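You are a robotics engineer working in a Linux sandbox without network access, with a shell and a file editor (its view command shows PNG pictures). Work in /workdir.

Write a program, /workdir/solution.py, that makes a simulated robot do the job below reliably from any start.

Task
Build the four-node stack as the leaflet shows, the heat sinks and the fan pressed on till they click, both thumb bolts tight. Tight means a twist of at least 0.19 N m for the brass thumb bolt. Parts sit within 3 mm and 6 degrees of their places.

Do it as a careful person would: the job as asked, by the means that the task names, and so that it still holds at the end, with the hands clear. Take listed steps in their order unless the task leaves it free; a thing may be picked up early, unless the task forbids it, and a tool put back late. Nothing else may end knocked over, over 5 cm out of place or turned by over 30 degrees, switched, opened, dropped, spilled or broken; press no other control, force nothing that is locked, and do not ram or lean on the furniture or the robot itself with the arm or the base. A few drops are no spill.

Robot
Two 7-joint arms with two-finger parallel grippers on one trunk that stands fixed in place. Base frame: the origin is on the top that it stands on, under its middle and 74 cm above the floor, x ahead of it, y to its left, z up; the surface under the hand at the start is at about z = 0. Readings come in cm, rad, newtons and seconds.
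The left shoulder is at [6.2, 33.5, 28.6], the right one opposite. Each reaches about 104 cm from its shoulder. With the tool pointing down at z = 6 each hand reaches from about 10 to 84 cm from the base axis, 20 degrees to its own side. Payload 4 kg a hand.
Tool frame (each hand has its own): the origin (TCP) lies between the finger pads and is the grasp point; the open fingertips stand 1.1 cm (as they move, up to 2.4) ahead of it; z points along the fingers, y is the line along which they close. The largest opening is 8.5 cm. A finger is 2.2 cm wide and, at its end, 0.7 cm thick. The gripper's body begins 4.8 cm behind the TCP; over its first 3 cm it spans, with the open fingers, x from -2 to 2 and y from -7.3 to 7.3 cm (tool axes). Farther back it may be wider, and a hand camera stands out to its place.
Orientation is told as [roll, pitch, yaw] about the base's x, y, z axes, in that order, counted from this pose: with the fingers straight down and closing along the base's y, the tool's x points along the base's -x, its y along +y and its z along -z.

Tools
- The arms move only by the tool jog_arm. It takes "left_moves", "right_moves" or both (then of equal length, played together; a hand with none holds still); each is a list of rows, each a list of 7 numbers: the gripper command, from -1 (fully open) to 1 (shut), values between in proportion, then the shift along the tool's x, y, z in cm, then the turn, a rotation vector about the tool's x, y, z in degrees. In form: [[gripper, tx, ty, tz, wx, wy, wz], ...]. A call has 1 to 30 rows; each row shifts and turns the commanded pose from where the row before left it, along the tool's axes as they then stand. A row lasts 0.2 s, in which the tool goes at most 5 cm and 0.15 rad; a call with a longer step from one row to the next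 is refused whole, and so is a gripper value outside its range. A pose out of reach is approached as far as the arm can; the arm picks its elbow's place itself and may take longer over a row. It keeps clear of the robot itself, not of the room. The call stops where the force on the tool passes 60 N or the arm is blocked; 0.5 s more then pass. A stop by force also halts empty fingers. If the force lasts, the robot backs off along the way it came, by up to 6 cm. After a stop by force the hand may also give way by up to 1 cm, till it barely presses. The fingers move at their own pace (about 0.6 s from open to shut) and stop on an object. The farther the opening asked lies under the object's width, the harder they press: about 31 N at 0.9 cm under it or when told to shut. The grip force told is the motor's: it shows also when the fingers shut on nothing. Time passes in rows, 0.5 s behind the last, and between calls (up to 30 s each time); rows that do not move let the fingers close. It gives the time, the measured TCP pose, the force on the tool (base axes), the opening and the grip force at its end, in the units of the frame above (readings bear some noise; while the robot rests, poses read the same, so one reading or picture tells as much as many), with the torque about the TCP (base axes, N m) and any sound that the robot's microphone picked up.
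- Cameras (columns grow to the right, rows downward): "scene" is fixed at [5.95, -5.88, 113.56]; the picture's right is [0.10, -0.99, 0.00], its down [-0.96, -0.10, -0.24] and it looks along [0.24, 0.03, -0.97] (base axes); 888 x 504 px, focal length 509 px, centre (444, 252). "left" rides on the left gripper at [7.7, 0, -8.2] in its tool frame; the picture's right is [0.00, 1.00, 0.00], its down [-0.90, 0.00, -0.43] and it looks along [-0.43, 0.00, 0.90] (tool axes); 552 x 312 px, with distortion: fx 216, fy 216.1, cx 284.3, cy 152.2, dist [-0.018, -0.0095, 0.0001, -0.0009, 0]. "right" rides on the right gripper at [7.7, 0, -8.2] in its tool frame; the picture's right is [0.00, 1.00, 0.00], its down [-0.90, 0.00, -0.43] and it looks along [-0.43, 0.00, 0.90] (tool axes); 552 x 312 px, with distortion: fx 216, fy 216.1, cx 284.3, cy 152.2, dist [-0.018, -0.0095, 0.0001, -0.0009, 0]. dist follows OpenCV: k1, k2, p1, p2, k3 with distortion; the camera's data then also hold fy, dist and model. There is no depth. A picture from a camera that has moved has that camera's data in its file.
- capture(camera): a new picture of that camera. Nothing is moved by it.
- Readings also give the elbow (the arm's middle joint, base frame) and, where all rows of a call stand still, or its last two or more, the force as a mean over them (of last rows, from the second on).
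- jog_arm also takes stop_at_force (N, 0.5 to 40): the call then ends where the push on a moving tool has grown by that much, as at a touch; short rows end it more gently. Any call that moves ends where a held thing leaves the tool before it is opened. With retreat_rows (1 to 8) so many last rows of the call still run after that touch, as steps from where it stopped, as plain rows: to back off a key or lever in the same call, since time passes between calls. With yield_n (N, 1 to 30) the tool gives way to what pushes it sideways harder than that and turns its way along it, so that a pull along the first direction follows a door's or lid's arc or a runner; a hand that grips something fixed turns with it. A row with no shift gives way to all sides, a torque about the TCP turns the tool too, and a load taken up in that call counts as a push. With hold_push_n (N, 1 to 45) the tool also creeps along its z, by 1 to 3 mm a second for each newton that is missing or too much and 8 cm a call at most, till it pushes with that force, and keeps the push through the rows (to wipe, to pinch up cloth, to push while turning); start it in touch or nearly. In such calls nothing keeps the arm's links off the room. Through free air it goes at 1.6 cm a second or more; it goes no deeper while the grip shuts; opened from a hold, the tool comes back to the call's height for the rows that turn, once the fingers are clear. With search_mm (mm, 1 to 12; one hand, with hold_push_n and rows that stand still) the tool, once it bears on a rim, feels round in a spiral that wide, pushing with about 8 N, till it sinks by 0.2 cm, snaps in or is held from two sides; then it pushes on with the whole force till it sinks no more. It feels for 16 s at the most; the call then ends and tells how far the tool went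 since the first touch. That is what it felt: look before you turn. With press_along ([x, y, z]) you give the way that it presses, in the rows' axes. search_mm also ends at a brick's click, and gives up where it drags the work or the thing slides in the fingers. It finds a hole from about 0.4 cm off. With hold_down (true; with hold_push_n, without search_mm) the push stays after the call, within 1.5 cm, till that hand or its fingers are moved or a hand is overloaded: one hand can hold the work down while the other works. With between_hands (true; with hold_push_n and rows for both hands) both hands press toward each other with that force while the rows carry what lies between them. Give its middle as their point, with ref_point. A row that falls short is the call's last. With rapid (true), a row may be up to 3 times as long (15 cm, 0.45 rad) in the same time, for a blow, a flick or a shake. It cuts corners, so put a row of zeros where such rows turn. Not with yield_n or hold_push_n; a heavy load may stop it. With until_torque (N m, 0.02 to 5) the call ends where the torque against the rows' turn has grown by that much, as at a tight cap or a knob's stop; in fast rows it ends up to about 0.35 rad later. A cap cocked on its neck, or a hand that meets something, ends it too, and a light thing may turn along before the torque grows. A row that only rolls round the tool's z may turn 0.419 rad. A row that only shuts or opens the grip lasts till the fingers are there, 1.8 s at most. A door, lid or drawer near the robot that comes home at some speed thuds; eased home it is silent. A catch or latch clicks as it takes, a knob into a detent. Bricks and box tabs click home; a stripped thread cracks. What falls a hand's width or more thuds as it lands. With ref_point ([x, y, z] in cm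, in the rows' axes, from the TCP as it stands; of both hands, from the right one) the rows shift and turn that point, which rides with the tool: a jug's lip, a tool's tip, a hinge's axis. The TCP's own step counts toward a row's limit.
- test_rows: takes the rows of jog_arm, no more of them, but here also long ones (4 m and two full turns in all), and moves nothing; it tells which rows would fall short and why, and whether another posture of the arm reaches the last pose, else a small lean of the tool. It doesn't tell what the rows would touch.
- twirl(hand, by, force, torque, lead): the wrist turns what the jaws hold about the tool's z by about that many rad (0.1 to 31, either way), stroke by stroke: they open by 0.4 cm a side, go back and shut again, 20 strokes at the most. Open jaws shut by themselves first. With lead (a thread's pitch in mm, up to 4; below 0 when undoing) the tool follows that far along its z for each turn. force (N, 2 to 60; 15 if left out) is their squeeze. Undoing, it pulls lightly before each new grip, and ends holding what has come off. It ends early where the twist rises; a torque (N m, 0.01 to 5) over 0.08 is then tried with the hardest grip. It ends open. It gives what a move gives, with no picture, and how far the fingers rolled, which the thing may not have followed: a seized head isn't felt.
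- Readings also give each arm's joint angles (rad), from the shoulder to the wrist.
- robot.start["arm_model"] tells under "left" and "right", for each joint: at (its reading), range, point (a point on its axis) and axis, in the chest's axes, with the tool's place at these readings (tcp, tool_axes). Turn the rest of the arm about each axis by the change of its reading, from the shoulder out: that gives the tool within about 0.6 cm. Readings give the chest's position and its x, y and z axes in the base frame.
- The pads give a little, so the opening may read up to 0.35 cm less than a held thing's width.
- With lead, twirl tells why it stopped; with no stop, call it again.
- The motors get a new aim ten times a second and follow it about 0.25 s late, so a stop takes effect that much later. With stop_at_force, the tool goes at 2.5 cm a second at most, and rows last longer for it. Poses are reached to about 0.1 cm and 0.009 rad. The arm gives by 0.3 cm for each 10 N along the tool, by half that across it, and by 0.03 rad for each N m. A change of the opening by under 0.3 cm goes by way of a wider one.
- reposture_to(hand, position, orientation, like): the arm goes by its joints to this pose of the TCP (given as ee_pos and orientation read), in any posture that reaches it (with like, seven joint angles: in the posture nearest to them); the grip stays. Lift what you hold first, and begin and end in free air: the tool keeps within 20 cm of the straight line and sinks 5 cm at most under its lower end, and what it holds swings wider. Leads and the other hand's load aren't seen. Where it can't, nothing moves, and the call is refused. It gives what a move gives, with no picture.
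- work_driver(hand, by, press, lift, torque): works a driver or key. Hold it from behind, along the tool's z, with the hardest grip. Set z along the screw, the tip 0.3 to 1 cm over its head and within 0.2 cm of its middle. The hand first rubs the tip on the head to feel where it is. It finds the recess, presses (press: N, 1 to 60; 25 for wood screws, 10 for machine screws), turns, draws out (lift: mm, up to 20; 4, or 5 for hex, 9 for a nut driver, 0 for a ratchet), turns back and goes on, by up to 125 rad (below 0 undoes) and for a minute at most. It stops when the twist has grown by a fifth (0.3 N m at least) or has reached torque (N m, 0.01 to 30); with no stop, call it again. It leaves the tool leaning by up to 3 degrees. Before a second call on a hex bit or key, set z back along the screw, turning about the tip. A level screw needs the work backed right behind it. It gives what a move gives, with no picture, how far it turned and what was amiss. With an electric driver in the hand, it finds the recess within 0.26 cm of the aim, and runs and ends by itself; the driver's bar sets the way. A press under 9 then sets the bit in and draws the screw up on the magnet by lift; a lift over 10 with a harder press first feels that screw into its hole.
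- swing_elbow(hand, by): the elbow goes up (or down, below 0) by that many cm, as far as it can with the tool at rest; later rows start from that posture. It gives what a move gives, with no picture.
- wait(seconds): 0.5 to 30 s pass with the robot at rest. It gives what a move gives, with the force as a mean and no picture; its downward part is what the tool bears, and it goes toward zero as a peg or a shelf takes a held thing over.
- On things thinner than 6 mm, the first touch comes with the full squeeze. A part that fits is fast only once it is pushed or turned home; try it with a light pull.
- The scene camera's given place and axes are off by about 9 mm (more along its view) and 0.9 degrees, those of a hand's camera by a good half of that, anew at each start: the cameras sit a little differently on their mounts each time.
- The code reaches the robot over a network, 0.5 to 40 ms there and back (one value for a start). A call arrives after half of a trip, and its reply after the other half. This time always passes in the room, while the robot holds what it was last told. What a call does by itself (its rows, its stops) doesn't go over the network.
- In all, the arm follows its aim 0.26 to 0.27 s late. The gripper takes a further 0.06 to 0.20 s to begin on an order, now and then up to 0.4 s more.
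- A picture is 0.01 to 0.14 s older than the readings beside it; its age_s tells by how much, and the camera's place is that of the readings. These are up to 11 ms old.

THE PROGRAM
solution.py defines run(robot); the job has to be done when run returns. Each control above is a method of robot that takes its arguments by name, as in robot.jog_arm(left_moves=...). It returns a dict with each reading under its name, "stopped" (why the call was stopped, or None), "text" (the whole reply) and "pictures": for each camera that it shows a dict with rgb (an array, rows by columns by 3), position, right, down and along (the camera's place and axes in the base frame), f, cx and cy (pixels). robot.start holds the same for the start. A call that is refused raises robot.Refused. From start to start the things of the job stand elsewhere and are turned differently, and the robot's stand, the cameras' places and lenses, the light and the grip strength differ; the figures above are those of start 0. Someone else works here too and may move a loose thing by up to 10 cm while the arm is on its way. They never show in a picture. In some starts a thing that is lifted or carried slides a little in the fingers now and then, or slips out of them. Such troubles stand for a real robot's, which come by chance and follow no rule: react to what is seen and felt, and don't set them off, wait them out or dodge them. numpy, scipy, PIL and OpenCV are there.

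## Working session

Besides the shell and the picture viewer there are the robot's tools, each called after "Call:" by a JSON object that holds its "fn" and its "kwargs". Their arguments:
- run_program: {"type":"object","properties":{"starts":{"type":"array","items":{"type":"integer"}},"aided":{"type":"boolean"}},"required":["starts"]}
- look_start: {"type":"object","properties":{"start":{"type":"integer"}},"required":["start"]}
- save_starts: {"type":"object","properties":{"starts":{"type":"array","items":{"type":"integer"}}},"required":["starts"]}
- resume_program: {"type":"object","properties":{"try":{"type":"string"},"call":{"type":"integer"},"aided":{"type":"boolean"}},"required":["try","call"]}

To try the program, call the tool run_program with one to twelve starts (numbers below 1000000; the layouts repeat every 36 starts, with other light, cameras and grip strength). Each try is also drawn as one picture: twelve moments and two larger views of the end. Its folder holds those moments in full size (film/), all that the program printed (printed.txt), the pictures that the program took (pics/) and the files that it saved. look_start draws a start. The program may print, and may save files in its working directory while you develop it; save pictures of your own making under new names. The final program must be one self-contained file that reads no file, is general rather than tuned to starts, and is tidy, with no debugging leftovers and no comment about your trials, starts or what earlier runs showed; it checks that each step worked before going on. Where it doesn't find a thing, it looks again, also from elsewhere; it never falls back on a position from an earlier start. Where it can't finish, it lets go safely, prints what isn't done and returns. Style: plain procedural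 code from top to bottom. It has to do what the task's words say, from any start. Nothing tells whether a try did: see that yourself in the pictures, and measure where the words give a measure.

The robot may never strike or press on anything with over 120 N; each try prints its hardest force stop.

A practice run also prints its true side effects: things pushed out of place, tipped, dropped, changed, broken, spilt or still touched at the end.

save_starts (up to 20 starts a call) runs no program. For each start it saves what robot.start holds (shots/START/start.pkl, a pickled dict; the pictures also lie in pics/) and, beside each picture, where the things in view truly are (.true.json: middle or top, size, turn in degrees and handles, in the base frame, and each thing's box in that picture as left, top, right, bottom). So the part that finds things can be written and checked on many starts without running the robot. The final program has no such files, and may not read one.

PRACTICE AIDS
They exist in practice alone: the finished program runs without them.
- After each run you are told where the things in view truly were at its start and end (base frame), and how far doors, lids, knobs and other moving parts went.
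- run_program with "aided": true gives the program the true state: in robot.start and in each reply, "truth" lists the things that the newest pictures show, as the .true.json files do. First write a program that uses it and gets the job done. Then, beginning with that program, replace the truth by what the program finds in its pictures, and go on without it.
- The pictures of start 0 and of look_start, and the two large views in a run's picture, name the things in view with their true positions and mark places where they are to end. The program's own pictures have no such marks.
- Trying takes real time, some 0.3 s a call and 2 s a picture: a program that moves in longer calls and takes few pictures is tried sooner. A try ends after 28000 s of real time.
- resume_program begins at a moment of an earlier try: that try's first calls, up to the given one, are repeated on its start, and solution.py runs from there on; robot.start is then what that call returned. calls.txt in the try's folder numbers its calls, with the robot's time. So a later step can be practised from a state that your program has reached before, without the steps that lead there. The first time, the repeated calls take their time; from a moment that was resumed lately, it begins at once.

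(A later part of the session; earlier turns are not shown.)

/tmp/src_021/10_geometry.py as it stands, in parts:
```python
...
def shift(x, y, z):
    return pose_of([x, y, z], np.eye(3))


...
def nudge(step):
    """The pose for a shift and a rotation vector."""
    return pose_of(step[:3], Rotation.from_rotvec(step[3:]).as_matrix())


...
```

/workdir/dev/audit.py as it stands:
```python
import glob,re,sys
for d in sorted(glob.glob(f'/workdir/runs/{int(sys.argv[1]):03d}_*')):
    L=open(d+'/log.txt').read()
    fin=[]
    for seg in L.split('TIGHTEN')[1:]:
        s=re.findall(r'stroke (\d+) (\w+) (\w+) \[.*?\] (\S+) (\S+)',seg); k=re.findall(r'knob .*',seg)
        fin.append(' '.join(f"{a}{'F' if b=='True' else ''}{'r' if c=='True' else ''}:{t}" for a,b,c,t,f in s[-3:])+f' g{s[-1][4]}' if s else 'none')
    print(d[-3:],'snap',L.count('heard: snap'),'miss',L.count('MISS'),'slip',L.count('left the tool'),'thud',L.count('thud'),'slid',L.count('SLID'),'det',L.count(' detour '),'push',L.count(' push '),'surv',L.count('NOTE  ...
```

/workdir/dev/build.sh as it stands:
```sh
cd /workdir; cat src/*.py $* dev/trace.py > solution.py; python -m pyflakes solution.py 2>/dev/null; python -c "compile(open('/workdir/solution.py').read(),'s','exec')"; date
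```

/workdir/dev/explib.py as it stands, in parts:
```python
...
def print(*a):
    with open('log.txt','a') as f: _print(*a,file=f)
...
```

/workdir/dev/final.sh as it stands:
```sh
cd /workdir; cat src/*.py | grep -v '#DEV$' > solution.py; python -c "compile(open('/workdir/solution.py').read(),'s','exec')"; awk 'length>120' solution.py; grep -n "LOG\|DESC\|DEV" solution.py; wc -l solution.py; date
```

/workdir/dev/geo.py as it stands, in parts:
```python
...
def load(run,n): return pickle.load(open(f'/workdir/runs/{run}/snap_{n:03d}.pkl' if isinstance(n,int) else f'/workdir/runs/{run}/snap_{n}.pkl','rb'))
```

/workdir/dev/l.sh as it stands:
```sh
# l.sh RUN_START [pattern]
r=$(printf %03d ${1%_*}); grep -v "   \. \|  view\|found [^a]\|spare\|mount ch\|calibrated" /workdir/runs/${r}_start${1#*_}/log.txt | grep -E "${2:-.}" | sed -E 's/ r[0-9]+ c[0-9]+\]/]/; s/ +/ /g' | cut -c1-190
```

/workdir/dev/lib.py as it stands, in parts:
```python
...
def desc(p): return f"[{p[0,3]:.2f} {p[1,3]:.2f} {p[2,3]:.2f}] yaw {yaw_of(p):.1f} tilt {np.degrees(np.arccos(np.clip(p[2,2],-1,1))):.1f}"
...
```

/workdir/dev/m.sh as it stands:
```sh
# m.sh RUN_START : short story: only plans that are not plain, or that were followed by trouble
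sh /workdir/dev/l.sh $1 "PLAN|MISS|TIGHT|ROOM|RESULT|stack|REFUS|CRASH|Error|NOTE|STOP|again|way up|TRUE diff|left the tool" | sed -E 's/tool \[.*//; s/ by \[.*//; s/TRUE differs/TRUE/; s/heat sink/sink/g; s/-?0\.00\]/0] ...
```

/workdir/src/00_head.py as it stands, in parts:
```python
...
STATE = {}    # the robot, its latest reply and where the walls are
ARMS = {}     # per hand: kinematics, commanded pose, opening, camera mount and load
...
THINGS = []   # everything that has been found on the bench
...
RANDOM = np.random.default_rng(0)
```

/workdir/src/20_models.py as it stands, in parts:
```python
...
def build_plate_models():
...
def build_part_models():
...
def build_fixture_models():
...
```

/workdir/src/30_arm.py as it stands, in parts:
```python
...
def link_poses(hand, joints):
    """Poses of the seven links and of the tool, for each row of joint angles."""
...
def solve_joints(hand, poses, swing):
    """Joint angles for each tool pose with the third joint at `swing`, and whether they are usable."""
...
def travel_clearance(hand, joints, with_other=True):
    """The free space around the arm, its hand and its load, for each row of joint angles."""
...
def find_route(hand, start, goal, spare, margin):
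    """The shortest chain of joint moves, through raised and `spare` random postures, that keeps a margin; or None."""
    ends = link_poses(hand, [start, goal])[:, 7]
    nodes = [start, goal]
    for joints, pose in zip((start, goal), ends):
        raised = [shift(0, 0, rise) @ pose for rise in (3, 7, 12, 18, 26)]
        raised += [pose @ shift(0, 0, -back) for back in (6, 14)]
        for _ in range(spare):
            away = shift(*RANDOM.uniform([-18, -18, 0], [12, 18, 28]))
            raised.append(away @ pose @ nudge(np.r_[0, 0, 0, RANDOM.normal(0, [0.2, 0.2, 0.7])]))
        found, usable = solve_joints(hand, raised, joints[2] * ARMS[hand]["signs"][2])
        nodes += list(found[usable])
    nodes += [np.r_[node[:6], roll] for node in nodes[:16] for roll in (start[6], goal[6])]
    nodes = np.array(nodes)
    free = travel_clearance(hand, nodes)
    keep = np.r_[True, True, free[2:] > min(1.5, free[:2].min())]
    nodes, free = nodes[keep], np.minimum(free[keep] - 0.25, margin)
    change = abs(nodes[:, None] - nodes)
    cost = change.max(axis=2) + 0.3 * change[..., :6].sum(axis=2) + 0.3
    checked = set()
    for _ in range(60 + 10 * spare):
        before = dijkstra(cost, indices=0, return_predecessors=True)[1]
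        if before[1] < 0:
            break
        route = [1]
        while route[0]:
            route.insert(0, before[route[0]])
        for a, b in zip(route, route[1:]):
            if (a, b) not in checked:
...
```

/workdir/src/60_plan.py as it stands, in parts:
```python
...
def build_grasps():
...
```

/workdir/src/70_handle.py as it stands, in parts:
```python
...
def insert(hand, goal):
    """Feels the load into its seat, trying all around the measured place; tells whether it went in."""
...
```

```bash
cd /workdir && cat > /tmp/a.py <<'EOF'
exec(open('/workdir/dev/lib.py').read()); build_plate_models();build_part_models();build_fixture_models();build_grasps()
C=pickle.load(open('/tmp/routes.pkl','rb'))
for r,a,T,s,start,goal in [c for c in C if c[0]=='30_279'][:16:2]+[[c for c in C if c[0]=='30_278'][i] for i in (12,17)]+[[c for c in C if c[0]=='30_262'][5]]:
    ARMS.update(a);THINGS[:]=T;STATE.update(s)
    if ARMS['right']['load']: goal=start
    pose=link_poses('right',goal)[0,7]
    J,u=solve_joints('right',[shift(0,0,z)@pose for z in range(0,30,3)],goal[2]*ARMS['right']['signs'][2])
    print(r,goal,desc(pose));print('   ',travel_clearance('right',J),u*1)
    THINGS[:]=[t for t in T if t['kind']!='leaflet'];print('   ',travel_clearance('right',J))
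EOF
python /tmp/a.py
```

```text
30_279 [-0.2   0.87 -0.    1.24 -0.    1.03  0.02] [64.12 -44.40 8.53] yaw -10.0 tilt 180.0
    [ 0.35 -0.78 -1.71 -0.63  0.41  0.41  0.41  0.41  0.41  0.41] [1 1 1 1 1 1 1 1 1 1]
    [0.41 0.41 0.41 0.41 0.41 0.41 0.41 0.41 0.41 0.41]
30_279 [-0.2   0.87 -0.    1.23 -0.    1.04  0.02] [64.12 -44.40 8.88] yaw -10.0 tilt 180.0
    [ 0.35 -0.95 -1.67 -0.5   0.41  0.41  0.41  0.41  0.41  0.41] [1 1 1 1 1 1 1 1 1 1]
    [0.41 0.41 0.41 0.41 0.41 0.41 0.41 0.41 0.41 0.41]
30_279 [-0.2   0.87 -0.    1.23 -0.    1.04  0.02] [64.12 -44.40 8.88] yaw -10.0 tilt 180.0
    [ 0.35 -0.95 -1.67 -0.5   0.41  0.41  0.41  0.41  0.41  0.41] [1 1 1 1 1 1 1 1 1 1]
    [0.41 0.41 0.41 0.41 0.41 0.41 0.41 0.41 0.41 0.41]
30_279 [-0.2   0.96 -0.    1.06 -0.01  1.3  -0.07] [62.37 -44.13 8.69] yaw -15.7 tilt 170.0
    [ 0.34 -0.83 -1.53 -0.29  0.4   0.4   0.4   0.4   0.4   0.4 ] [1 1 1 1 1 1 1 1 0 0]
    [0.4 0.4 0.4 0.4 0.4 0.4 0.4 0.4 0.4 0.4]
30_279 [-0.2   0.87 -0.    1.24 -0.01  1.03 -0.33] [64.09 -44.46 8.53] yaw -30.9 tilt 179.5
    [ 0.31  0.21 -0.69 -1.   -0.04  1.02  1.02  1.02  1.02  1.02] [1 1 1 1 1 1 1 1 1 1]
    [1.03 1.03 1.03 1.02 1.02 1.02 1.02 1.02 1.02 1.02]
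30_279 [-0.29  0.88 -0.    1.22 -0.17  1.07  0.21] [63.94 -45.46 8.85] yaw -10.0 tilt 171.2
    [0.57 0.34 0.55 0.81 0.81 0.81 0.81 0.81 0.81 0.81] [1 1 1 1 1 1 1 1 1 1]
    [0.8  0.8  0.81 0.81 0.81 0.81 0.81 0.81 0.81 0.81]
30_279 [-0.23  0.95 -0.    1.07 -0.05  1.28 -0.28] [62.34 -44.22 8.69] yaw -30.4 tilt 170.0
    [ 0.82  0.3  -0.98 -0.44  0.61  0.99  0.98  0.98  0.98  0.98] [1 1 1 1 1 1 1 1 1 0]
    [0.99 0.99 0.99 0.99 0.99 0.99 0.98 0.98 0.98 0.98]
30_279 [-0.23  0.95 -0.    1.07 -0.06  1.29 -0.33] [62.33 -44.23 9.04] yaw -33.8 tilt 170.0
    [ 0.95  0.44 -0.8  -0.22  0.73  1.1   1.1   1.1   1.1   1.09] [1 1 1 1 1 1 1 1 1 0]
    [1.1  1.1  1.1  1.1  1.1  1.1  1.1  1.1  1.1  1.09]
30_278 [ 0.12  0.87  0.3   1.3  -0.35  0.84 -2.77] [69.46 -34.40 7.89] yaw -174.4 tilt 170.0
    [ 0.84  0.78  0.47  0.16 -0.06  0.18  0.84  0.85  0.85  0.85] [1 1 1 1 1 1 1 1 0 0]
    [0.84 0.84 0.84 0.84 0.84 0.84 0.84 0.85 0.85 0.85]
30_278 [ 0.18  0.93  0.3   1.17 -0.15  1.02 -2.73] [68.19 -34.04 7.71] yaw -160.4 tilt 173.0
    [ 0.51 -0.36 -0.87 -0.47 -0.13  0.77  0.77  0.77  0.77  0.77] [1 1 1 1 1 1 1 1 1 1]
    [0.77 0.77 0.77 0.77 0.77 0.77 0.77 0.77 0.77 0.77]
30_262 [-0.46  0.95  0.3   1.13 -0.27  1.11  1.35] [57.02 -67.77 7.82] yaw 33.5 tilt 180.0
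    [0.79 0.81 0.81 0.81 0.81 0.81 0.81 0.81 0.8  0.77] [1 1 1 1 1 1 1 1 1 1]
    [0.79 0.81 0.81 0.81 0.81 0.81 0.81 0.81 0.8  0.77]
```

```bash
cd /workdir && cp src/30_arm.py /tmp/30_arm.bak && cat > /tmp/e.py <<'EOF'
import sys; sys.path.insert(0,'dev'); from sub import *
sub('30_','''        for _ in range(spare):
            away = shift(*RANDOM.uniform([-18, -18, 0], [12, 18, 28]))
            raised.append(away @ pose @ nudge(np.r_[0, 0, 0, RANDOM.normal(0, [0.2, 0.2, 0.7])]))
''','''        for size in RANDOM.random(spare):
            away = RANDOM.uniform([-18, -18, 0], [12, 18, 28])
            turned = pose @ nudge(np.r_[0, 0, 0, RANDOM.normal(0, [0.3 * size, 0.3 * size, 0.7])])
            raised += [shift(*away * part) @ turned for part in (1, 0.15 * size, [0.15 * size, 0.15 * size, 1])]
''')
EOF
python /tmp/e.py; python dev/route.py
```

```text
30_281 001200003112221110
30_279 4133414122133333
30_254 111101211211111111
30_278 13001300232112001401
30_282 0000
30_262 120133111111112211
59.60438299179077
```

```bash
cd /workdir && sed -i 's/range(60 + 10 \* spare)/range(60 + 25 * spare)/' src/30_arm.py && python dev/route.py
```

```text
30_281 001100001211112110
30_279 3323323312122132
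30_254 111101111111111111
30_278 12001100211223003201
30_282 0000
30_262 110111113211111111
63.02983593940735
```

```bash
cd /workdir && sh dev/final.sh && cp solution.py dev/solution_final_a.py && sh dev/build.sh
```

```text
2387 solution.py
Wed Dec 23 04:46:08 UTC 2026
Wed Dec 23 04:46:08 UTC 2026
```

Call:
{"fn": "run_program", "kwargs": {"starts": [289,291,294,296,300,303,307,309,311,313,319,322], "aided": true}}

```text
start 289: the program ran to its end; ended at 1249 s after 614 calls; force stops 0; side effects: none; picture: runs/031_start289/film.png
truly, at the start (base frame, cm): stack base middle [28.4, 0.4, 1.0], turned -87.0 degrees; blue deck middle [41.5, 32.5, 1.7], turned -92.0 degrees; node board middle [34.5, -33.1, 2.4], turned 163.0 degrees; silver drive middle [64.1, -30.6, 1.1], turned -155.0 degrees; green deck middle [22.0, 18.0, 1.7], turned -91.0 degrees; node board middle [22.0, -30.4, 2.1], turned 120.0 degrees; silver drive middle [46.2, -14.5, 1.6], turned 0.0 degrees; yellow deck middle [20.9, 33.4, 1.7], turned -122.0 degrees; node board middle [47.1, -4.4, 2.0], turned -145.0 degrees; silver drive middle [45.4, -35.9, 1.1], turned 177.0 degrees; red deck middle [36.6, 16.2, 1.7], turned -81.0 degrees; node board middle [17.4, -16.2, 0.8], turned 85.0 degrees; silver drive middle [46.4, -28.6, 1.1], turned 31.0 degrees; white roof middle [43.8, 0.9, 0.6], turned -85.0 degrees; black heat sink middle [26.2, -40.5, 0.7], turned 59.0 degrees; black heat sink middle [59.2, -39.6, 0.7], turned -131.0 degrees
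truly, at the end (base frame, cm): stack base middle [28.4, 0.5, 1.0], turned -86.0 degrees; blue deck middle [28.3, 0.5, 3.1], turned -87.0 degrees; green deck middle [28.3, 0.6, 5.9], turned -87.0 degrees; node board middle [26.6, 0.4, 11.4], turned -86.0 degrees; yellow deck middle [28.3, 0.6, 8.7], turned -87.0 degrees; red deck middle [28.3, 0.6, 11.5], turned -86.0 degrees; white roof middle [28.3, 0.6, 13.1], turned -86.0 degrees; black heat sink middle [26.5, 1.7, 11.6], turned -86.0 degrees; roof fan middle [28.3, 0.6, 13.9], turned -87.0 degrees; brass thumb bolt middle [32.5, 6.0, 8.1], turned -101.0 degrees; brass thumb bolt middle [24.2, -5.0, 8.1], turned -104.0 degrees
The stack is built and both bolts are tight.

start 291: the program ran to its end; ended at 1925 s after 902 calls; force stops 0; side effects: none; picture: runs/031_start291/film.png
truly, at the start (base frame, cm): stack base middle [27.7, -3.3, 1.0], turned -84.0 degrees; blue deck middle [49.5, 31.4, 1.7], turned 1.0 degrees; node board middle [15.6, -23.4, 0.8], turned -14.0 degrees; silver drive middle [52.0, -19.2, 1.1], turned -89.0 degrees; green deck middle [14.3, 14.5, 1.7], turned 28.0 degrees; node board middle [43.9, -40.8, 0.8], turned 9.0 degrees; silver drive middle [66.1, -30.7, 1.1], turned -8.0 degrees; yellow deck middle [22.5, 34.4, 1.7], turned -89.0 degrees; node board middle [35.8, -21.6, 2.4], turned -104.0 degrees; silver drive middle [46.6, -30.8, 1.1], turned -167.0 degrees; red deck middle [44.0, 16.5, 1.7], turned -94.0 degrees; node board middle [26.4, -17.6, 2.4], turned 104.0 degrees; silver drive middle [46.0, -23.2, 1.6], turned 0.0 degrees; white roof middle [45.0, -0.1, 0.6], turned -14.0 degrees; black heat sink middle [35.7, -38.5, 0.7], turned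 123.0 degrees; black heat sink middle [44.4, -35.3, 0.7], turned -98.0 degrees
truly, at the end (base frame, cm): stack base middle [27.7, -3.3, 1.0], turned -84.0 degrees; blue deck middle [27.6, -3.3, 3.1], turned -84.0 degrees; green deck middle [27.6, -3.3, 5.9], turned -84.0 degrees; node board middle [25.9, -3.6, 11.4], turned -83.0 degrees; yellow deck middle [27.6, -3.3, 8.7], turned -84.0 degrees; red deck middle [27.6, -3.3, 11.5], turned -83.0 degrees; white roof middle [27.6, -3.3, 13.1], turned -84.0 degrees; black heat sink middle [25.8, -2.4, 11.6], turned -84.0 degrees; roof fan middle [27.6, -3.3, 13.9], turned -174.0 degrees; brass thumb bolt middle [23.8, -9.0, 8.1], turned 5.0 degrees; brass thumb bolt middle [31.5, 2.4, 8.1], turned -104.0 degrees
The stack is built and both bolts are tight.

start 294: the program ran to its end; ended at 1557 s after 712 calls; force stops 0; side effects: none; picture: runs/031_start294/film.png
truly, at the start (base frame, cm): stack base middle [24.6, -5.4, 1.0], turned -92.0 degrees; blue deck middle [41.9, 26.5, 1.7], turned -85.0 degrees; node board middle [28.1, -44.1, 0.8], turned 3.0 degrees; silver drive middle [47.6, -43.2, 1.1], turned -66.0 degrees; green deck middle [23.4, 10.2, 1.7], turned -102.0 degrees; node board middle [16.6, -28.9, 0.8], turned -112.0 degrees; silver drive middle [62.6, -33.1, 1.1], turned 179.0 degrees; yellow deck middle [23.6, 26.0, 1.7], turned -24.0 degrees; node board middle [37.0, -5.3, 1.8], turned 95.0 degrees; silver drive middle [47.7, -22.2, 1.6], turned 0.0 degrees; red deck middle [43.3, 11.6, 1.7], turned -92.0 degrees; node board middle [64.9, -40.7, 0.8], turned -179.0 degrees; silver drive middle [47.7, -26.2, 1.6], turned 0.0 degrees; white roof middle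 [41.8, -4.5, 0.6], turned -92.0 degrees; black heat sink middle [42.1, -39.9, 0.7], turned 24.0 degrees; black heat sink middle [39.0, -47.7, 0.7], turned -6.0 degrees
truly, at the end (base frame, cm): stack base middle [24.6, -5.4, 1.0], turned -92.0 degrees; blue deck middle [24.6, -5.5, 3.1], turned -92.0 degrees; green deck middle [24.5, -5.5, 5.9], turned -92.0 degrees; node board middle [22.9, -5.5, 11.4], turned -92.0 degrees; yellow deck middle [24.6, -5.5, 8.7], turned -92.0 degrees; red deck middle [24.6, -5.5, 11.5], turned -92.0 degrees; white roof middle [24.6, -5.5, 13.1], turned -92.0 degrees; black heat sink middle [22.9, -4.3, 11.6], turned -93.0 degrees; roof fan middle [24.6, -5.5, 13.9], turned 178.0 degrees; brass thumb bolt middle [29.2, -0.3, 8.1], turned -170.0 degrees; brass thumb bolt middle [20.0, -10.6, 8.1], turned -106.0 degrees
The stack is built and both bolts are tight.

start 296: the program ran to its end; ended at 1333 s after 641 calls; force stops 0; side effects: none; picture: runs/031_start296/film.png
truly, at the start (base frame, cm): stack base middle [29.9, -0.1, 1.0], turned -84.0 degrees; blue deck middle [44.3, 30.7, 1.7], turned -92.0 degrees; node board middle [17.3, 0.6, 0.8], turned -100.0 degrees; silver drive middle [45.5, -11.4, 1.6], turned 4.0 degrees; green deck middle [12.1, 15.0, 1.7], turned -57.0 degrees; node board middle [17.4, -27.8, 2.3], turned 105.0 degrees; silver drive middle [45.8, -15.4, 1.6], turned 4.0 degrees; yellow deck middle [28.8, 22.7, 1.7], turned -98.0 degrees; node board middle [45.3, -0.3, 1.9], turned -160.0 degrees; silver drive middle [28.6, -38.5, 1.1], turned -139.0 degrees; red deck middle [42.3, 15.4, 1.7], turned -88.0 degrees; node board middle [44.6, -36.9, 0.8], turned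 -152.0 degrees; silver drive middle [46.3, -23.3, 1.6], turned 4.0 degrees; white roof middle [44.7, 0.5, 0.6], turned -92.0 degrees; black heat sink middle [16.2, -23.2, 0.7], turned -173.0 degrees; black heat sink middle [50.0, -29.5, 0.7], turned 37.0 degrees
truly, at the end (base frame, cm): stack base middle [29.9, -0.3, 1.0], turned -83.0 degrees; blue deck middle [29.9, -0.3, 3.1], turned -83.0 degrees; node board middle [28.3, -0.6, 3.0], turned -83.0 degrees; green deck middle [29.9, -0.3, 5.9], turned -83.0 degrees; node board middle [28.3, -0.5, 11.4], turned -83.0 degrees; yellow deck middle [29.9, -0.3, 8.7], turned -83.0 degrees; node board middle [28.3, -0.6, 5.8], turned -83.0 degrees; red deck middle [29.9, -0.3, 11.5], turned -83.0 degrees; white roof middle [29.9, -0.3, 13.1], turned -83.0 degrees; black heat sink middle [28.1, 0.7, 11.6], turned 96.0 degrees; roof fan middle [29.9, -0.3, 13.9], turned -173.0 degrees; brass thumb bolt middle [33.6, 5.5, 8.1], turned -101.0 degrees; brass thumb bolt middle [26.1, -6.0, 8.1], turned -96.0 degrees
The stack is built and both bolts are tight.

start 300: the program ran to its end; ended at 1795 s after 825 calls; force stops 0; side effects: none; picture: runs/031_start300/film.png
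truly, at the start (base frame, cm): stack base middle [23.0, -14.6, 1.0], turned -89.0 degrees; blue deck middle [37.5, 17.8, 1.7], turned -91.0 degrees; node board middle [17.1, -28.9, 2.4], turned 103.0 degrees; silver drive middle [60.0, -42.4, 1.1], turned -155.0 degrees; green deck middle [14.8, 1.9, 1.7], turned -101.0 degrees; node board middle [15.6, -42.5, 2.0], turned -150.0 degrees; silver drive middle [42.0, -28.5, 1.6], turned 1.0 degrees; yellow deck middle [22.7, 17.0, 1.7], turned -93.0 degrees; node board middle [30.4, -28.0, 2.1], turned 23.0 degrees; silver drive middle [35.4, -37.9, 0.6], turned 94.0 degrees; red deck middle [33.8, 0.7, 1.7], turned -92.0 degrees; node board middle [38.3, -49.6, 2.0], turned -110.0 degrees; silver drive middle [58.3, -53.2, 1.1], turned 35.0 degrees; white roof middle [41.2, -14.6, 0.6], turned -94.0 degrees; black heat sink middle [61.3, -47.7, 0.7], turned -86.0 degrees; black heat sink middle [20.1, -53.1, 0.7], turned 96.0 degrees
truly, at the end (base frame, cm): stack base middle [23.0, -14.5, 1.0], turned -90.0 degrees; blue deck middle [23.0, -14.5, 3.1], turned -90.0 degrees; green deck middle [23.1, -14.5, 5.9], turned -90.0 degrees; node board middle [21.4, -14.6, 11.4], turned -90.0 degrees; yellow deck middle [23.0, -14.5, 8.7], turned -90.0 degrees; red deck middle [23.1, -14.5, 11.5], turned -90.0 degrees; white roof middle [23.1, -14.6, 13.1], turned -90.0 degrees; black heat sink middle [21.4, -13.4, 11.6], turned -90.0 degrees; roof fan middle [23.1, -14.6, 13.9], turned -89.0 degrees; brass thumb bolt middle [27.5, -9.3, 8.1], turned -109.0 degrees; brass thumb bolt middle [18.6, -19.8, 8.1], turned -115.0 degrees
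The stack is built and both bolts are tight.

start 303: the program ran to its end; ended at 1515 s after 763 calls; force stops 0; side effects: none; picture: runs/031_start303/film.png
truly, at the start (base frame, cm): stack base middle [30.8, -38.4, 1.0], turned -89.0 degrees; blue deck middle [40.5, -8.2, 1.7], turned -95.0 degrees; node board middle [30.6, -54.5, 2.6], turned -122.0 degrees; silver drive middle [53.2, -81.3, 1.1], turned 51.0 degrees; green deck middle [29.0, -22.9, 1.7], turned -92.0 degrees; node board middle [15.6, -48.2, 0.8], turned -40.0 degrees; silver drive middle [47.4, -53.5, 1.6], turned 4.0 degrees; yellow deck middle [18.4, -5.8, 1.7], turned -83.0 degrees; node board middle [42.5, -39.4, 1.9], turned -89.0 degrees; silver drive middle [49.6, -71.9, 1.1], turned -106.0 degrees; red deck middle [41.7, -23.2, 1.7], turned -88.0 degrees; node board middle [30.9, -78.2, 1.2], turned 57.0 degrees; silver drive middle [12.7, -69.2, 1.1], turned 71.0 degrees; white roof middle [44.7, -39.5, 0.6], turned -92.0 degrees; black heat sink middle [36.1, -80.2, 0.7], turned -73.0 degrees; black heat sink middle [13.9, -81.0, 0.7], turned -180.0 degrees
truly, at the end (base frame, cm): stack base middle [30.8, -38.3, 1.0], turned -90.0 degrees; blue deck middle [30.8, -38.3, 3.1], turned -90.0 degrees; node board middle [29.1, -38.3, 11.4], turned -90.0 degrees; silver drive middle [34.8, -38.3, 11.2], turned 90.0 degrees; green deck middle [30.8, -38.3, 5.9], turned -90.0 degrees; node board middle [29.2, -38.4, 5.8], turned -90.0 degrees; silver drive middle [34.8, -38.3, 5.6], turned 90.0 degrees; yellow deck middle [30.8, -38.3, 8.7], turned -90.0 degrees; node board middle [29.1, -38.3, 3.0], turned -90.0 degrees; silver drive middle [34.8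, -38.4, 8.4], turned 90.0 degrees; red deck middle [30.8, -38.3, 11.5], turned -90.0 degrees; node board middle [29.2, -38.4, 8.6], turned -90.0 degrees; silver drive middle [34.8, -38.4, 2.8], turned -90.0 degrees; white roof middle [30.8, -38.3, 13.1], turned -90.0 degrees; black heat sink middle [29.2, -37.2, 6.0], turned 91.0 degrees; black heat sink middle [29.1, -37.1, 11.6], turned -90.0 degrees
The stack is built and both bolts are tight.

start 307: the program ran to its end; ended at 1280 s after 622 calls; force stops 0; side effects: none; picture: runs/031_start307/film.png
truly, at the start (base frame, cm): stack base middle [20.4, -45.0, 1.0], turned -73.0 degrees; blue deck middle [31.1, -12.4, 1.7], turned -87.0 degrees; node board middle [17.2, -75.9, 2.4], turned 9.0 degrees; silver drive middle [41.2, -55.5, 1.6], turned 0.0 degrees; green deck middle [21.8, -28.5, 1.7], turned -92.0 degrees; node board middle [39.4, -75.2, 0.8], turned -27.0 degrees; silver drive middle [41.2, -59.5, 1.6], turned 0.0 degrees; yellow deck middle [2.2, -15.8, 1.7], turned -5.0 degrees; node board middle [6.6, -73.3, 2.2], turned -125.0 degrees; silver drive middle [59.1, -76.1, 1.1], turned -112.0 degrees; red deck middle [42.4, -26.7, 1.7], turned -91.0 degrees; node board middle [40.2, -43.8, 1.9], turned 102.0 degrees; silver drive middle [41.2, -67.5, 1.6], turned 0.0 degrees; white roof middle [38.6, -42.8, 0.6], turned -63.0 degrees; black heat sink middle [26.6, -86.4, 0.7], turned 39.0 degrees; black heat sink middle [55.4, -84.2, 0.7], turned -163.0 degrees
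truly, at the end (base frame, cm): stack base middle [20.4, -45.1, 1.0], turned -74.0 degrees; blue deck middle [20.4, -45.1, 3.1], turned -73.0 degrees; green deck middle [20.4, -45.1, 5.9], turned -74.0 degrees; node board middle [18.8, -45.7, 11.4], turned -74.0 degrees; silver drive middle [24.2, -44.1, 5.6], turned -74.0 degrees; yellow deck middle [20.4, -45.1, 8.7], turned -74.0 degrees; node board middle [18.8, -45.7, 5.8], turned -73.0 degrees; red deck middle [20.4, -45.1, 11.5], turned -74.0 degrees; node board middle [18.8, -45.6, 3.0], turned -73.0 degrees; white roof middle [20.4, -45.1, 13.1], turned -74.0 degrees; black heat sink middle [18.5, -44.4, 3.2], turned 107.0 degrees; roof fan middle [20.4, -45.1, 13.9], turned -164.0 degrees; brass thumb bolt middle [23.2, -38.8, 8.1], turned -85.0 degrees; brass thumb bolt middle [17.6, -51.4, 8.1], turned -85.0 degrees
The stack is built and both bolts are tight.

start 309: the program ran to its end; ended at 1723 s after 827 calls; force stops 0; side effects: none; picture: runs/031_start309/film.png
truly, at the start (base frame, cm): stack base middle [24.6, -18.5, 1.0], turned -94.0 degrees; blue deck middle [35.5, 11.6, 1.7], turned -88.0 degrees; node board middle [11.7, -49.1, 0.8], turned 27.0 degrees; silver drive middle [41.9, -29.2, 1.6], turned -1.0 degrees; green deck middle [18.7, -2.6, 1.7], turned -89.0 degrees; node board middle [18.3, -60.0, 0.8], turned 23.0 degrees; silver drive middle [61.9, -43.7, 1.1], turned 163.0 degrees; yellow deck middle [17.2, 12.2, 1.7], turned -93.0 degrees; node board middle [23.8, -33.7, 2.4], turned -23.0 degrees; silver drive middle [41.7, -37.2, 1.6], turned -1.0 degrees; red deck middle [39.6, -4.8, 1.7], turned 84.0 degrees; node board middle [11.9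, -19.3, 0.8], turned 71.0 degrees; silver drive middle [63.8, -49.8, 1.1], turned -137.0 degrees; white roof middle [39.4, -19.8, 0.6], turned -5.0 degrees; black heat sink middle [39.2, -62.7, 0.7], turned 151.0 degrees; black heat sink middle [54.9, -49.7, 0.7], turned 44.0 degrees
truly, at the end (base frame, cm): stack base middle [24.5, -18.7, 1.0], turned -94.0 degrees; blue deck middle [24.5, -18.7, 3.1], turned -94.0 degrees; node board middle [22.8, -18.7, 8.6], turned -94.0 degrees; green deck middle [24.6, -18.7, 5.9], turned -94.0 degrees; node board middle [22.9, -18.6, 11.4], turned -94.0 degrees; yellow deck middle [24.6, -18.7, 8.7], turned -94.0 degrees; red deck middle [24.6, -18.7, 11.5], turned -94.0 degrees; white roof middle [24.6, -18.7, 13.1], turned -94.0 degrees; black heat sink middle [23.0, -17.4, 11.6], turned 86.0 degrees; roof fan middle [24.6, -18.7, 13.9], turned 175.0 degrees; brass thumb bolt middle [29.3, -13.8, 8.1], turned -104.0 degrees; brass thumb bolt middle [19.7, -23.6, 8.1], turned -99.0 degrees
The stack is built and both bolts are tight.

start 311: the program ran to its end; ended at 1520 s after 710 calls; force stops 0; side effects: none; picture: runs/031_start311/film.png
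truly, at the start (base frame, cm): stack base middle [25.8, 1.3, 1.0], turned -66.0 degrees; blue deck middle [44.8, 31.3, 1.7], turned -67.0 degrees; node board middle [17.1, -16.2, 1.2], turned -69.0 degrees; silver drive middle [66.2, -27.9, 1.1], turned 1.0 degrees; green deck middle [19.0, 17.8, 1.7], turned 4.0 degrees; node board middle [16.1, -32.5, 1.8], turned 101.0 degrees; silver drive middle [52.9, -18.6, 1.1], turned 94.0 degrees; yellow deck middle [20.8, 34.7, 1.7], turned -81.0 degrees; node board middle [30.1, -18.6, 2.4], turned -29.0 degrees; silver drive middle [62.4, -39.6, 1.1], turned -155.0 degrees; red deck middle [45.1, 15.0, 1.7], turned -100.0 degrees; node board middle [35.6, -33.2, 2.1], turned -96.0 degrees; silver drive middle [46.1, -32.8, 1.1], turned 48.0 degrees; white roof middle [46.1, -0.1, 0.6], turned -84.0 degrees; black heat sink middle [59.9, -33.2, 0.7], turned 126.0 degrees; black heat sink middle [50.9, -39.7, 0.7], turned -1.0 degrees
truly, at the end (base frame, cm): stack base middle [25.8, 1.1, 1.0], turned -65.0 degrees; blue deck middle [25.8, 1.1, 3.1], turned -65.0 degrees; green deck middle [25.9, 1.1, 5.9], turned -65.0 degrees; node board middle [24.5, 0.3, 11.4], turned -65.0 degrees; yellow deck middle [25.9, 1.1, 8.7], turned -65.0 degrees; red deck middle [25.9, 1.1, 11.5], turned -65.0 degrees; white roof middle [25.9, 1.1, 13.1], turned -65.0 degrees; black heat sink middle [23.9, 1.4, 11.6], turned 115.0 degrees; roof fan middle [25.9, 1.1, 13.9], turned -65.0 degrees; brass thumb bolt middle [27.6, 7.7, 8.1], turned -83.0 degrees; brass thumb bolt middle [24.0, -5.5, 8.1], turned -86.0 degrees
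The stack is built and both bolts are tight.

start 313: the program ran to its end; ended at 1517 s after 740 calls; force stops 0; side effects: none; picture: runs/031_start313/film.png
truly, at the start (base frame, cm): stack base middle [23.9, -16.8, 1.0], turned 116.0 degrees; blue deck middle [43.6, 16.1, 1.7], turned -93.0 degrees; node board middle [18.7, -39.9, 2.3], turned -55.0 degrees; silver drive middle [44.6, -28.4, 1.6], turned -1.0 degrees; green deck middle [25.8, 0.7, 1.7], turned 167.0 degrees; node board middle [21.8, -54.6, 0.8], turned 34.0 degrees; silver drive middle [45.3, -46.6, 1.1], turned -160.0 degrees; yellow deck middle [27.1, 16.5, 1.7], turned -80.0 degrees; node board middle [45.8, -53.8, 2.0], turned 12.0 degrees; silver drive middle [61.1, -51.2, 1.1], turned 89.0 degrees; red deck middle [45.6, 0.7, 1.7], turned 65.0 degrees; node board middle [35.3, -32.1, 2.4], turned -95.0 degrees; silver drive middle [44.5, -40.4, 1.6], turned -1.0 degrees; white roof middle [41.7, -17.8, 0.6], turned -102.0 degrees; black heat sink middle [15.6, -39.9, 0.7], turned -75.0 degrees; black heat sink middle [64.2, -43.1, 0.7], turned 150.0 degrees
truly, at the end (base frame, cm): stack base middle [23.9, -16.9, 1.0], turned 116.0 degrees; blue deck middle [23.9, -16.9, 3.1], turned 116.0 degrees; green deck middle [23.9, -16.9, 5.9], turned 116.0 degrees; yellow deck middle [23.9, -16.9, 8.7], turned 116.0 degrees; node board middle [25.5, -16.1, 11.4], turned 116.0 degrees; red deck middle [23.9, -16.9, 11.5], turned 116.0 degrees; white roof middle [24.0, -16.9, 13.1], turned 116.0 degrees; black heat sink middle [26.0, -17.2, 11.6], turned -65.0 degrees; roof fan middle [24.0, -16.9, 13.9], turned -64.0 degrees; brass thumb bolt middle [22.2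, -23.5, 8.1], turned 98.0 degrees; brass thumb bolt middle [25.6, -10.2, 8.1], turned 96.0 degrees
The stack is built and both bolts are tight.

start 319: the program ran to its end; ended at 1649 s after 805 calls; force stops 0; side effects: none; picture: runs/031_start319/film.png
truly, at the start (base frame, cm): stack base middle [27.2, -0.8, 1.0], turned -88.0 degrees; blue deck middle [44.1, 31.2, 1.7], turned -82.0 degrees; node board middle [24.4, -15.8, 2.4], turned -135.0 degrees; silver drive middle [46.2, -10.5, 1.6], turned 0.0 degrees; green deck middle [25.7, 15.9, 1.7], turned -119.0 degrees; node board middle [26.6, -32.7, 2.8], turned 76.0 degrees; silver drive middle [46.2, -14.5, 1.6], turned 0.0 degrees; yellow deck middle [21.5, 32.8, 1.7], turned 172.0 degrees; node board middle [44.4, -1.2, 1.9], turned 93.0 degrees; silver drive middle [40.4, -17.5, 1.1], turned 95.0 degrees; red deck middle [41.7, 16.8, 1.7], turned -88.0 degrees; node board middle [45.8, -39.3, 0.8], turned 83.0 degrees; silver drive middle [41.7, -28.3, 1.1], turned 61.0 degrees; white roof middle [44.1, 2.1, 0.6], turned -94.0 degrees; black heat sink middle [47.9, -30.1, 0.7], turned 125.0 degrees; black heat sink middle [54.6, -40.7, 0.7], turned 80.0 degrees
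truly, at the end (base frame, cm): stack base middle [27.1, -0.9, 1.0], turned -88.0 degrees; blue deck middle [27.2, -0.9, 3.1], turned -88.0 degrees; green deck middle [27.2, -1.0, 5.9], turned -87.0 degrees; yellow deck middle [27.2, -1.0, 8.7], turned -87.0 degrees; red deck middle [27.2, -1.0, 11.5], turned -87.0 degrees; node board middle [25.5, -1.1, 11.4], turned -88.0 degrees; white roof middle [27.2, -1.0, 13.1], turned -87.0 degrees; black heat sink middle [25.4, 0.2, 11.6], turned -88.0 degrees; roof fan middle [27.2, -1.0, 13.9], turned -177.0 degrees; brass thumb bolt middle [31.3, 4.5, 8.1], turned -106.0 degrees; brass thumb bolt middle [22.9, -6.3, 8.1], turned -111.0 degrees
The stack is built and both bolts are tight.

start 322: the program ran to its end; ended at 1400 s after 716 calls; force stops 0; side effects: none; picture: runs/031_start322/film.png
truly, at the start (base frame, cm): stack base middle [21.0, -22.1, 1.0], turned 70.0 degrees; blue deck middle [40.1, 11.8, 1.7], turned -94.0 degrees; node board middle [25.8, -37.4, 2.4], turned -90.0 degrees; silver drive middle [46.2, -30.5, 1.6], turned 0.0 degrees; green deck middle [22.0, -4.2, 1.7], turned -87.0 degrees; node board middle [21.6, -49.3, 2.2], turned 101.0 degrees; silver drive middle [46.2, -34.5, 1.6], turned 0.0 degrees; yellow deck middle [11.3, 14.7, 1.7], turned 95.0 degrees; node board middle [36.4, -38.2, 2.4], turned 15.0 degrees; silver drive middle [57.9, -57.7, 1.1], turned 74.0 degrees; red deck middle [40.0, -3.4, 1.7], turned -91.0 degrees; node board middle [38.1, -20.5, 1.6], turned 30.0 degrees; silver drive middle [46.2, -42.5, 1.6], turned 0.0 degrees; white roof middle [44.8, -18.2, 0.6], turned 80.0 degrees; black heat sink middle [15.4, -35.3, 0.7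], turned -148.0 degrees; black heat sink middle [58.5, -48.6, 0.7], turned -139.0 degrees
truly, at the end (base frame, cm): stack base middle [25.0, -19.5, 1.0], turned 73.0 degrees; blue deck middle [25.0, -19.5, 3.1], turned 73.0 degrees; green deck middle [25.0, -19.5, 5.9], turned 74.0 degrees; node board middle [26.6, -19.9, 11.4], turned 74.0 degrees; yellow deck middle [25.0, -19.5, 8.7], turned 74.0 degrees; red deck middle [25.0, -19.5, 11.5], turned 74.0 degrees; white roof middle [25.0, -19.5, 13.1], turned 74.0 degrees; roof fan middle [25.0, -19.5, 13.9], turned -106.0 degrees; brass thumb bolt middle [30.8, -15.8, 8.1], turned 50.0 degrees; brass thumb bolt middle [19.3, -23.3, 8.1], turned 52.0 degrees
The stack is built and both bolts are tight.
```

```bash
cd /workdir; python dev/audit.py 31; for s in 291 300 309 319 322; do echo "== $s"; sh dev/m.sh 31_$s 120 | grep -v "TRUE\|way up"; done
```

```text
289 snap 5 miss 0 slip 0 thud 0 slid 2 det 0 push 0 surv 0 ref 0 | 1701r:-0.07 1722Fr:-0.01 1738Fr:0.01 g33.3 | 1696r:-0.06 1730Fr:0.04 1730Fr:0.01 g32.9
291 snap 5 miss 5 slip 5 thud 2 slid 5 det 5 push 0 surv 0 ref 0 | 1702r:-0.04 1717Fr:-0.03 1729Fr:-0.04 g24.0 | 1692r:-0.11 1727Fr:-0.07 1740Fr:-0.09 g23.8
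294 snap 5 miss 1 slip 0 thud 0 slid 2 det 3 push 1 surv 0 ref 0 | 1758r:-0.06 1797Fr:0.02 1817Fr:-0.03 g21.4 | 1735r:-0.02 1759Fr:-0.13 1759Fr:-0.19 g20.6
296 snap 5 miss 0 slip 0 thud 0 slid 1 det 0 push 1 surv 0 ref 0 | 1703r:-0.1 1720Fr:0.0 1739Fr:0.03 g33.8 | 1699r:-0.05 1729Fr:-0.09 1729Fr:-0.04 g33.7
300 snap 5 miss 1 slip 0 thud 0 slid 2 det 4 push 0 surv 0 ref 0 | 1705r:-0.11 1716Fr:-0.08 1721Fr:0.02 g39.9 | 1694r:-0.1 1716Fr:-0.06 1749Fr:-0.04 g40.0
303 snap 5 miss 1 slip 0 thud 0 slid 0 det 4 push 0 surv 0 ref 0 | 1714r:-0.07 1739Fr:-0.11 1742Fr:-0.03 g37.8 | 1683r:-0.05 1717Fr:-0.24 1722Fr:-0.11 g37.8
307 snap 5 miss 0 slip 0 thud 0 slid 0 det 2 push 1 surv 0 ref 0 | 1702r:-0.04 1730Fr:-0.08 1732Fr:-0.06 g22.5 | 1685r:0.05 1714Fr:-0.15 1715Fr:-0.11 g23.3
309 snap 5 miss 2 slip 0 thud 0 slid 3 det 3 push 5 surv 0 ref 0 | 1718r:-0.06 1741Fr:-0.18 1747Fr:0.01 g44.7 | 1734r:-0.13 1739Fr:0.04 1755Fr:-0.05 g44.8
311 snap 5 miss 0 slip 0 thud 0 slid 0 det 3 push 0 surv 0 ref 1 | 1708r:-0.16 1726Fr:-0.19 1727Fr:-0.17 g38.4 | 1693r:0.0 1717Fr:-0.05 1728Fr:0.0 g39.1
313 snap 5 miss 1 slip 0 thud 0 slid 0 det 3 push 0 surv 0 ref 0 | 1714r:-0.1 1741Fr:0.02 1742Fr:0.0 g26.2 | 1690r:-0.03 1720Fr:-0.03 1733Fr:-0.02 g27.3
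319 snap 5 miss 3 slip 0 thud 0 slid 3 det 1 push 2 surv 0 ref 0 | 1745r:0.0 1757Fr:-0.01 1773Fr:0.0 g22.9 | 1693r:-0.04 1731Fr:-0.06 1741Fr:-0.04 g22.7
322 snap 5 miss 0 slip 0 thud 0 slid 2 det 2 push 0 surv 0 ref 0 | 1702r:0.01 1722Fr:-0.02 1735Fr:0.0 g35.5 | 1702r:-0.04 1729Fr:-0.13 1756Fr:0.04 g35.6
== 291
[69]   ag drive 13 0.32 [65.99 -30.69 0] y172
[69] ROOM 4.0 30 None
[106] PLAN drive seat left 1.1 [45.89 -23.24 0.50] y0 
[116] MISS
[127]   ag drive 13 0.2 [45.60 -23.52 1.20] y170 tilt 1.5
[136]   ag drive 27 0.26 [45.61 -23.51 1.20] y170 tilt 1.5
[144] PLAN drive seat left 1.7 [45.61 -23.51 1.20] y170 tilt 1.5 
[155] MISS
[166]   ag drive 13 0.3 [45.33 -25.96 1.74] y169 tilt 90.2
[292] PLAN yellow deck seat right 0.4 [22.50 34.44 0] y-88 
[302] MISS
[311]   ag yellow deck 13 0.37 [28.78 29.99 -0.11] y-98 tilt 0.3
[349] PLAN drive seat left 2.6 [51.97 -19.24 0] y91 
[359] MISS
[370]   ag drive 13 0.35 [51.75 -19.72 0.55] y92 tilt 90.0
[377] PLAN drive detour right 15.1 [45.73 -23.80 1.74] y-10 tilt 89.8 to [20.24 17.67 0.55] y94 tilt 90.0 
[400]   ag drive 13 0.39 [20.27 17.56 0.55] y94 tilt 90.0
[407] PLAN drive detour right 7.4 [20.27 17.56 0.55] y94 tilt 90.0 to [29.80 27.83 0] y177 
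[434]   ag drive 13 0.31 [29.79 27.94 -0.09] y-2 tilt 0.8
[525] PLAN drive detour left 14.9 [51.75 -19.72 0.55] y92 tilt 90.0 to [45.50 27.39 0.55] y165 tilt 90.0 
[551]   ag drive 13 0.42 [45.65 27.43 0.55] y170 tilt 90.0
[557] PLAN drive detour left 7.5 [45.65 27.43 0.55] y170 tilt 90.0 to [47.22 28.39 0] y-173 
[580]   ag drive 13 0.24 [47.39 28.49 -0.15] y6 tilt 0.9
[607] PLAN sink detour left 8.1 [51.48 -39.80 0] y145 to [41.34 15.61 0] y-95 
[630]   ag sink 13 0.34 [41.34 15.48 0] y85
[685] PLAN bolt seat right 0.4 [54.20 -28.21 0.49] y0 tilt 1.0 
[697] MISS
[706]   ag bolt 13 0.09 [36.99 -1.80 0.30] y-160 tilt 86.0
[715]   ag bolt 27 0.07 [37.02 -1.81 0.30] y-160 tilt 86.0
[724]   ag bolt 8 0.18 [37.03 -1.80 0.30] y-160 tilt 86.0
[766] TIGHTEN left 150
[834] TIGHTEN left 150
[902] RESULT []
== 300
[67]   ag drive 13 0.18 [58.35 -53.27 0] y35
[76]   ag drive 27 0.17 [58.33 -53.26 0] y34
[88]   ag drive 8 0.19 [58.35 -53.28 0] y34
[100]   ag drive 13 0.14 [59.94 -42.41 0] y25
[109]   ag drive 27 0.17 [59.94 -42.41 0] y25
[120]   ag drive 8 0.2 [59.96 -42.44 0] y25
[120] ROOM 4.64 30 None
[210] PLAN green deck seat left 0.4 [14.81 1.88 0] y-100 
[217] MISS
[226]   ag green deck 13 0.39 [20.65 1.09 0] y-101
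[379] PLAN sink look right 1.9 [37.88 -47.31 0] y65 
[388]   ag sink 13 0.41 [37.86 -47.32 0] y65
[461] PLAN drive detour right 7.9 [34.30 -38.07 0.55] y95 tilt 90.0 to [41.26 7.72 0] y51 
[487]   ag drive 13 0.32 [41.29 7.62 -0.18] y51 tilt 1.2
[494] PLAN drive detour right 14.9 [41.32 7.58 2.02] y-128 tilt 178.8 to [33.47 10.91 0.55] y-81 tilt 90.0 
[517]   ag drive 13 0.34 [33.60 10.94 0.42] y-81 tilt 87.0
[523] PLAN drive detour right 7.3 [33.60 10.94 0.42] y-81 tilt 87.0 to [14.65 9.85 0] y-77 
[547]   ag drive 13 0.31 [14.64 9.88 -0.21] y103 tilt 2.2
[572] PLAN sink detour left 5.8 [20.04 -53.15 0] y96 to [39.25 9.64 0] y34 
[600]   ag sink 13 0.37 [39.41 9.70 0.03] y33 tilt 0.1
[688] TIGHTEN left 150
[757] TIGHTEN left 150
[825] RESULT []
== 309
[54] ROOM 6.80 30 None
[54] PLAN blue deck seat left 0.4 [35.53 11.55 0] y-87 
[58] MISS
[67]   ag blue deck 13 0.43 [30.85 12.69 0] y-87
[200] PLAN sink detour right 3.2 [51.93 -55.81 0] y149 to [41.82 7.76 0] y-83 
[224]   ag sink 13 0.5 [41.79 7.73 0] y96
[263] PLAN board detour right 4.7 [11.63 -49.10 0] y27 to [28.58 7.16 0] y32 
[288]   ag board 13 0.34 [28.50 7.30 -0.13] y31 tilt 0.3
[411] PLAN sink push right 14.0 [39.17 -62.71 0] y151 to [37.77 -62.20 0] y151 
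[430]   ag sink 13 0.42 [38.41 -62.79 0] y150
[430] PLAN sink push right 13.4 [38.41 -62.79 0] y150 to [36.91 -62.79 0] y150 
[453]   ag sink 13 0.41 [37.46 -62.98 0] y149
[453] PLAN sink push right 13.5 [37.46 -62.98 0] y149 to [34.50 -62.46 0] y149 
[454] MISS
[463]   ag sink 13 0.38 [37.46 -63.02 0] y150
[463] PLAN sink push right 15.5 [37.46 -63.02 0] y150 to [36.06 -62.50 0] y150 
[485]   ag sink 13 0.41 [36.66 -62.95 0] y148
[485] PLAN sink push right 13.8 [36.66 -62.95 0] y148 to [35.25 -62.43 0] y148 
[505]   ag sink 13 0.33 [34.40 -62.14 0] y157
[505] PLAN sink detour right 6.6 [34.40 -62.14 0] y157 to [44.10 0.65 0] y-82 
[530]   ag sink 13 0.44 [44.14 0.58 0] y72
[631] TIGHTEN left 150
[699] TIGHTEN left 70
[827] RESULT []
== 319
[55] ROOM 4.0 30 None
[185] PLAN sink seat left 3.1 [13.91 -33.07 0] y8 
[189] MISS
[199]   ag sink 13 0.22 [14.04 -32.99 0] y8
[208]   ag sink 27 0.37 [14.00 -33.00 0] y8
[362] PLAN sink push right 13.1 [54.65 -40.70 0] y80 to [53.17 -40.44 0] y80 
[383]   ag sink 13 0.35 [53.62 -40.53 0] y89
[383] PLAN sink push right 12.7 [53.62 -40.53 0] y89 to [50.62 -40.53 0] y89 
[404]   ag sink 13 0.38 [50.12 -40.67 0] y95
[404] PLAN sink detour right 8.1 [50.12 -40.67 0] y95 to [32.08 22.59 0] y-158 
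[428]   ag sink 13 0.41 [32.13 22.62 0] y21
[428] PLAN sink seat right 0.9 [32.13 22.62 0] y21 
[546] MISS
[555]   ag sink 13 0.38 [29.29 22.42 0] y58
[609] PLAN bolt seat right 0.4 [53.78 -29.50 0.52] y0 tilt 1.1 
[634] MISS
[643]   ag bolt 13 0.32 [31.49 4.53 1.33] y-88 tilt 0.1
[660] TIGHTEN left 150
[737] TIGHTEN left 150
[805] RESULT []
== 322
[56] ROOM 32.0 16.22 [5.45 0.96 0. ]
[74] NOTE moved base 0.44 [21.09 -22.04 0] y70 [24.23 -21.93 0] y75
[74] ROOM 32.0 12.15 [1.42 3.91 0. ]
[91] NOTE moved base 0.43 [24.20 -21.99 0] y75 [24.99 -19.60 0] y72
[91] ROOM 7.20 30 None
[305] PLAN sink detour right 5.2 [22.60 -59.34 0] y10 to [48.73 11.03 0] y77 
[330]   ag sink 13 0.47 [48.77 11.02 0] y78
[389] PLAN drive seat right 4.7 [46.19 -42.51 0.50] y0 
[408] PLAN sink detour left 5.9 [15.36 -35.21 0] y33 to [46.47 -6.49 0] y100 
[433]   ag sink 13 0.39 [46.39 -6.45 0.05] y100 tilt 0.1
[527] TIGHTEN left 70
[648] TIGHTEN left 150
[716] RESULT []
```

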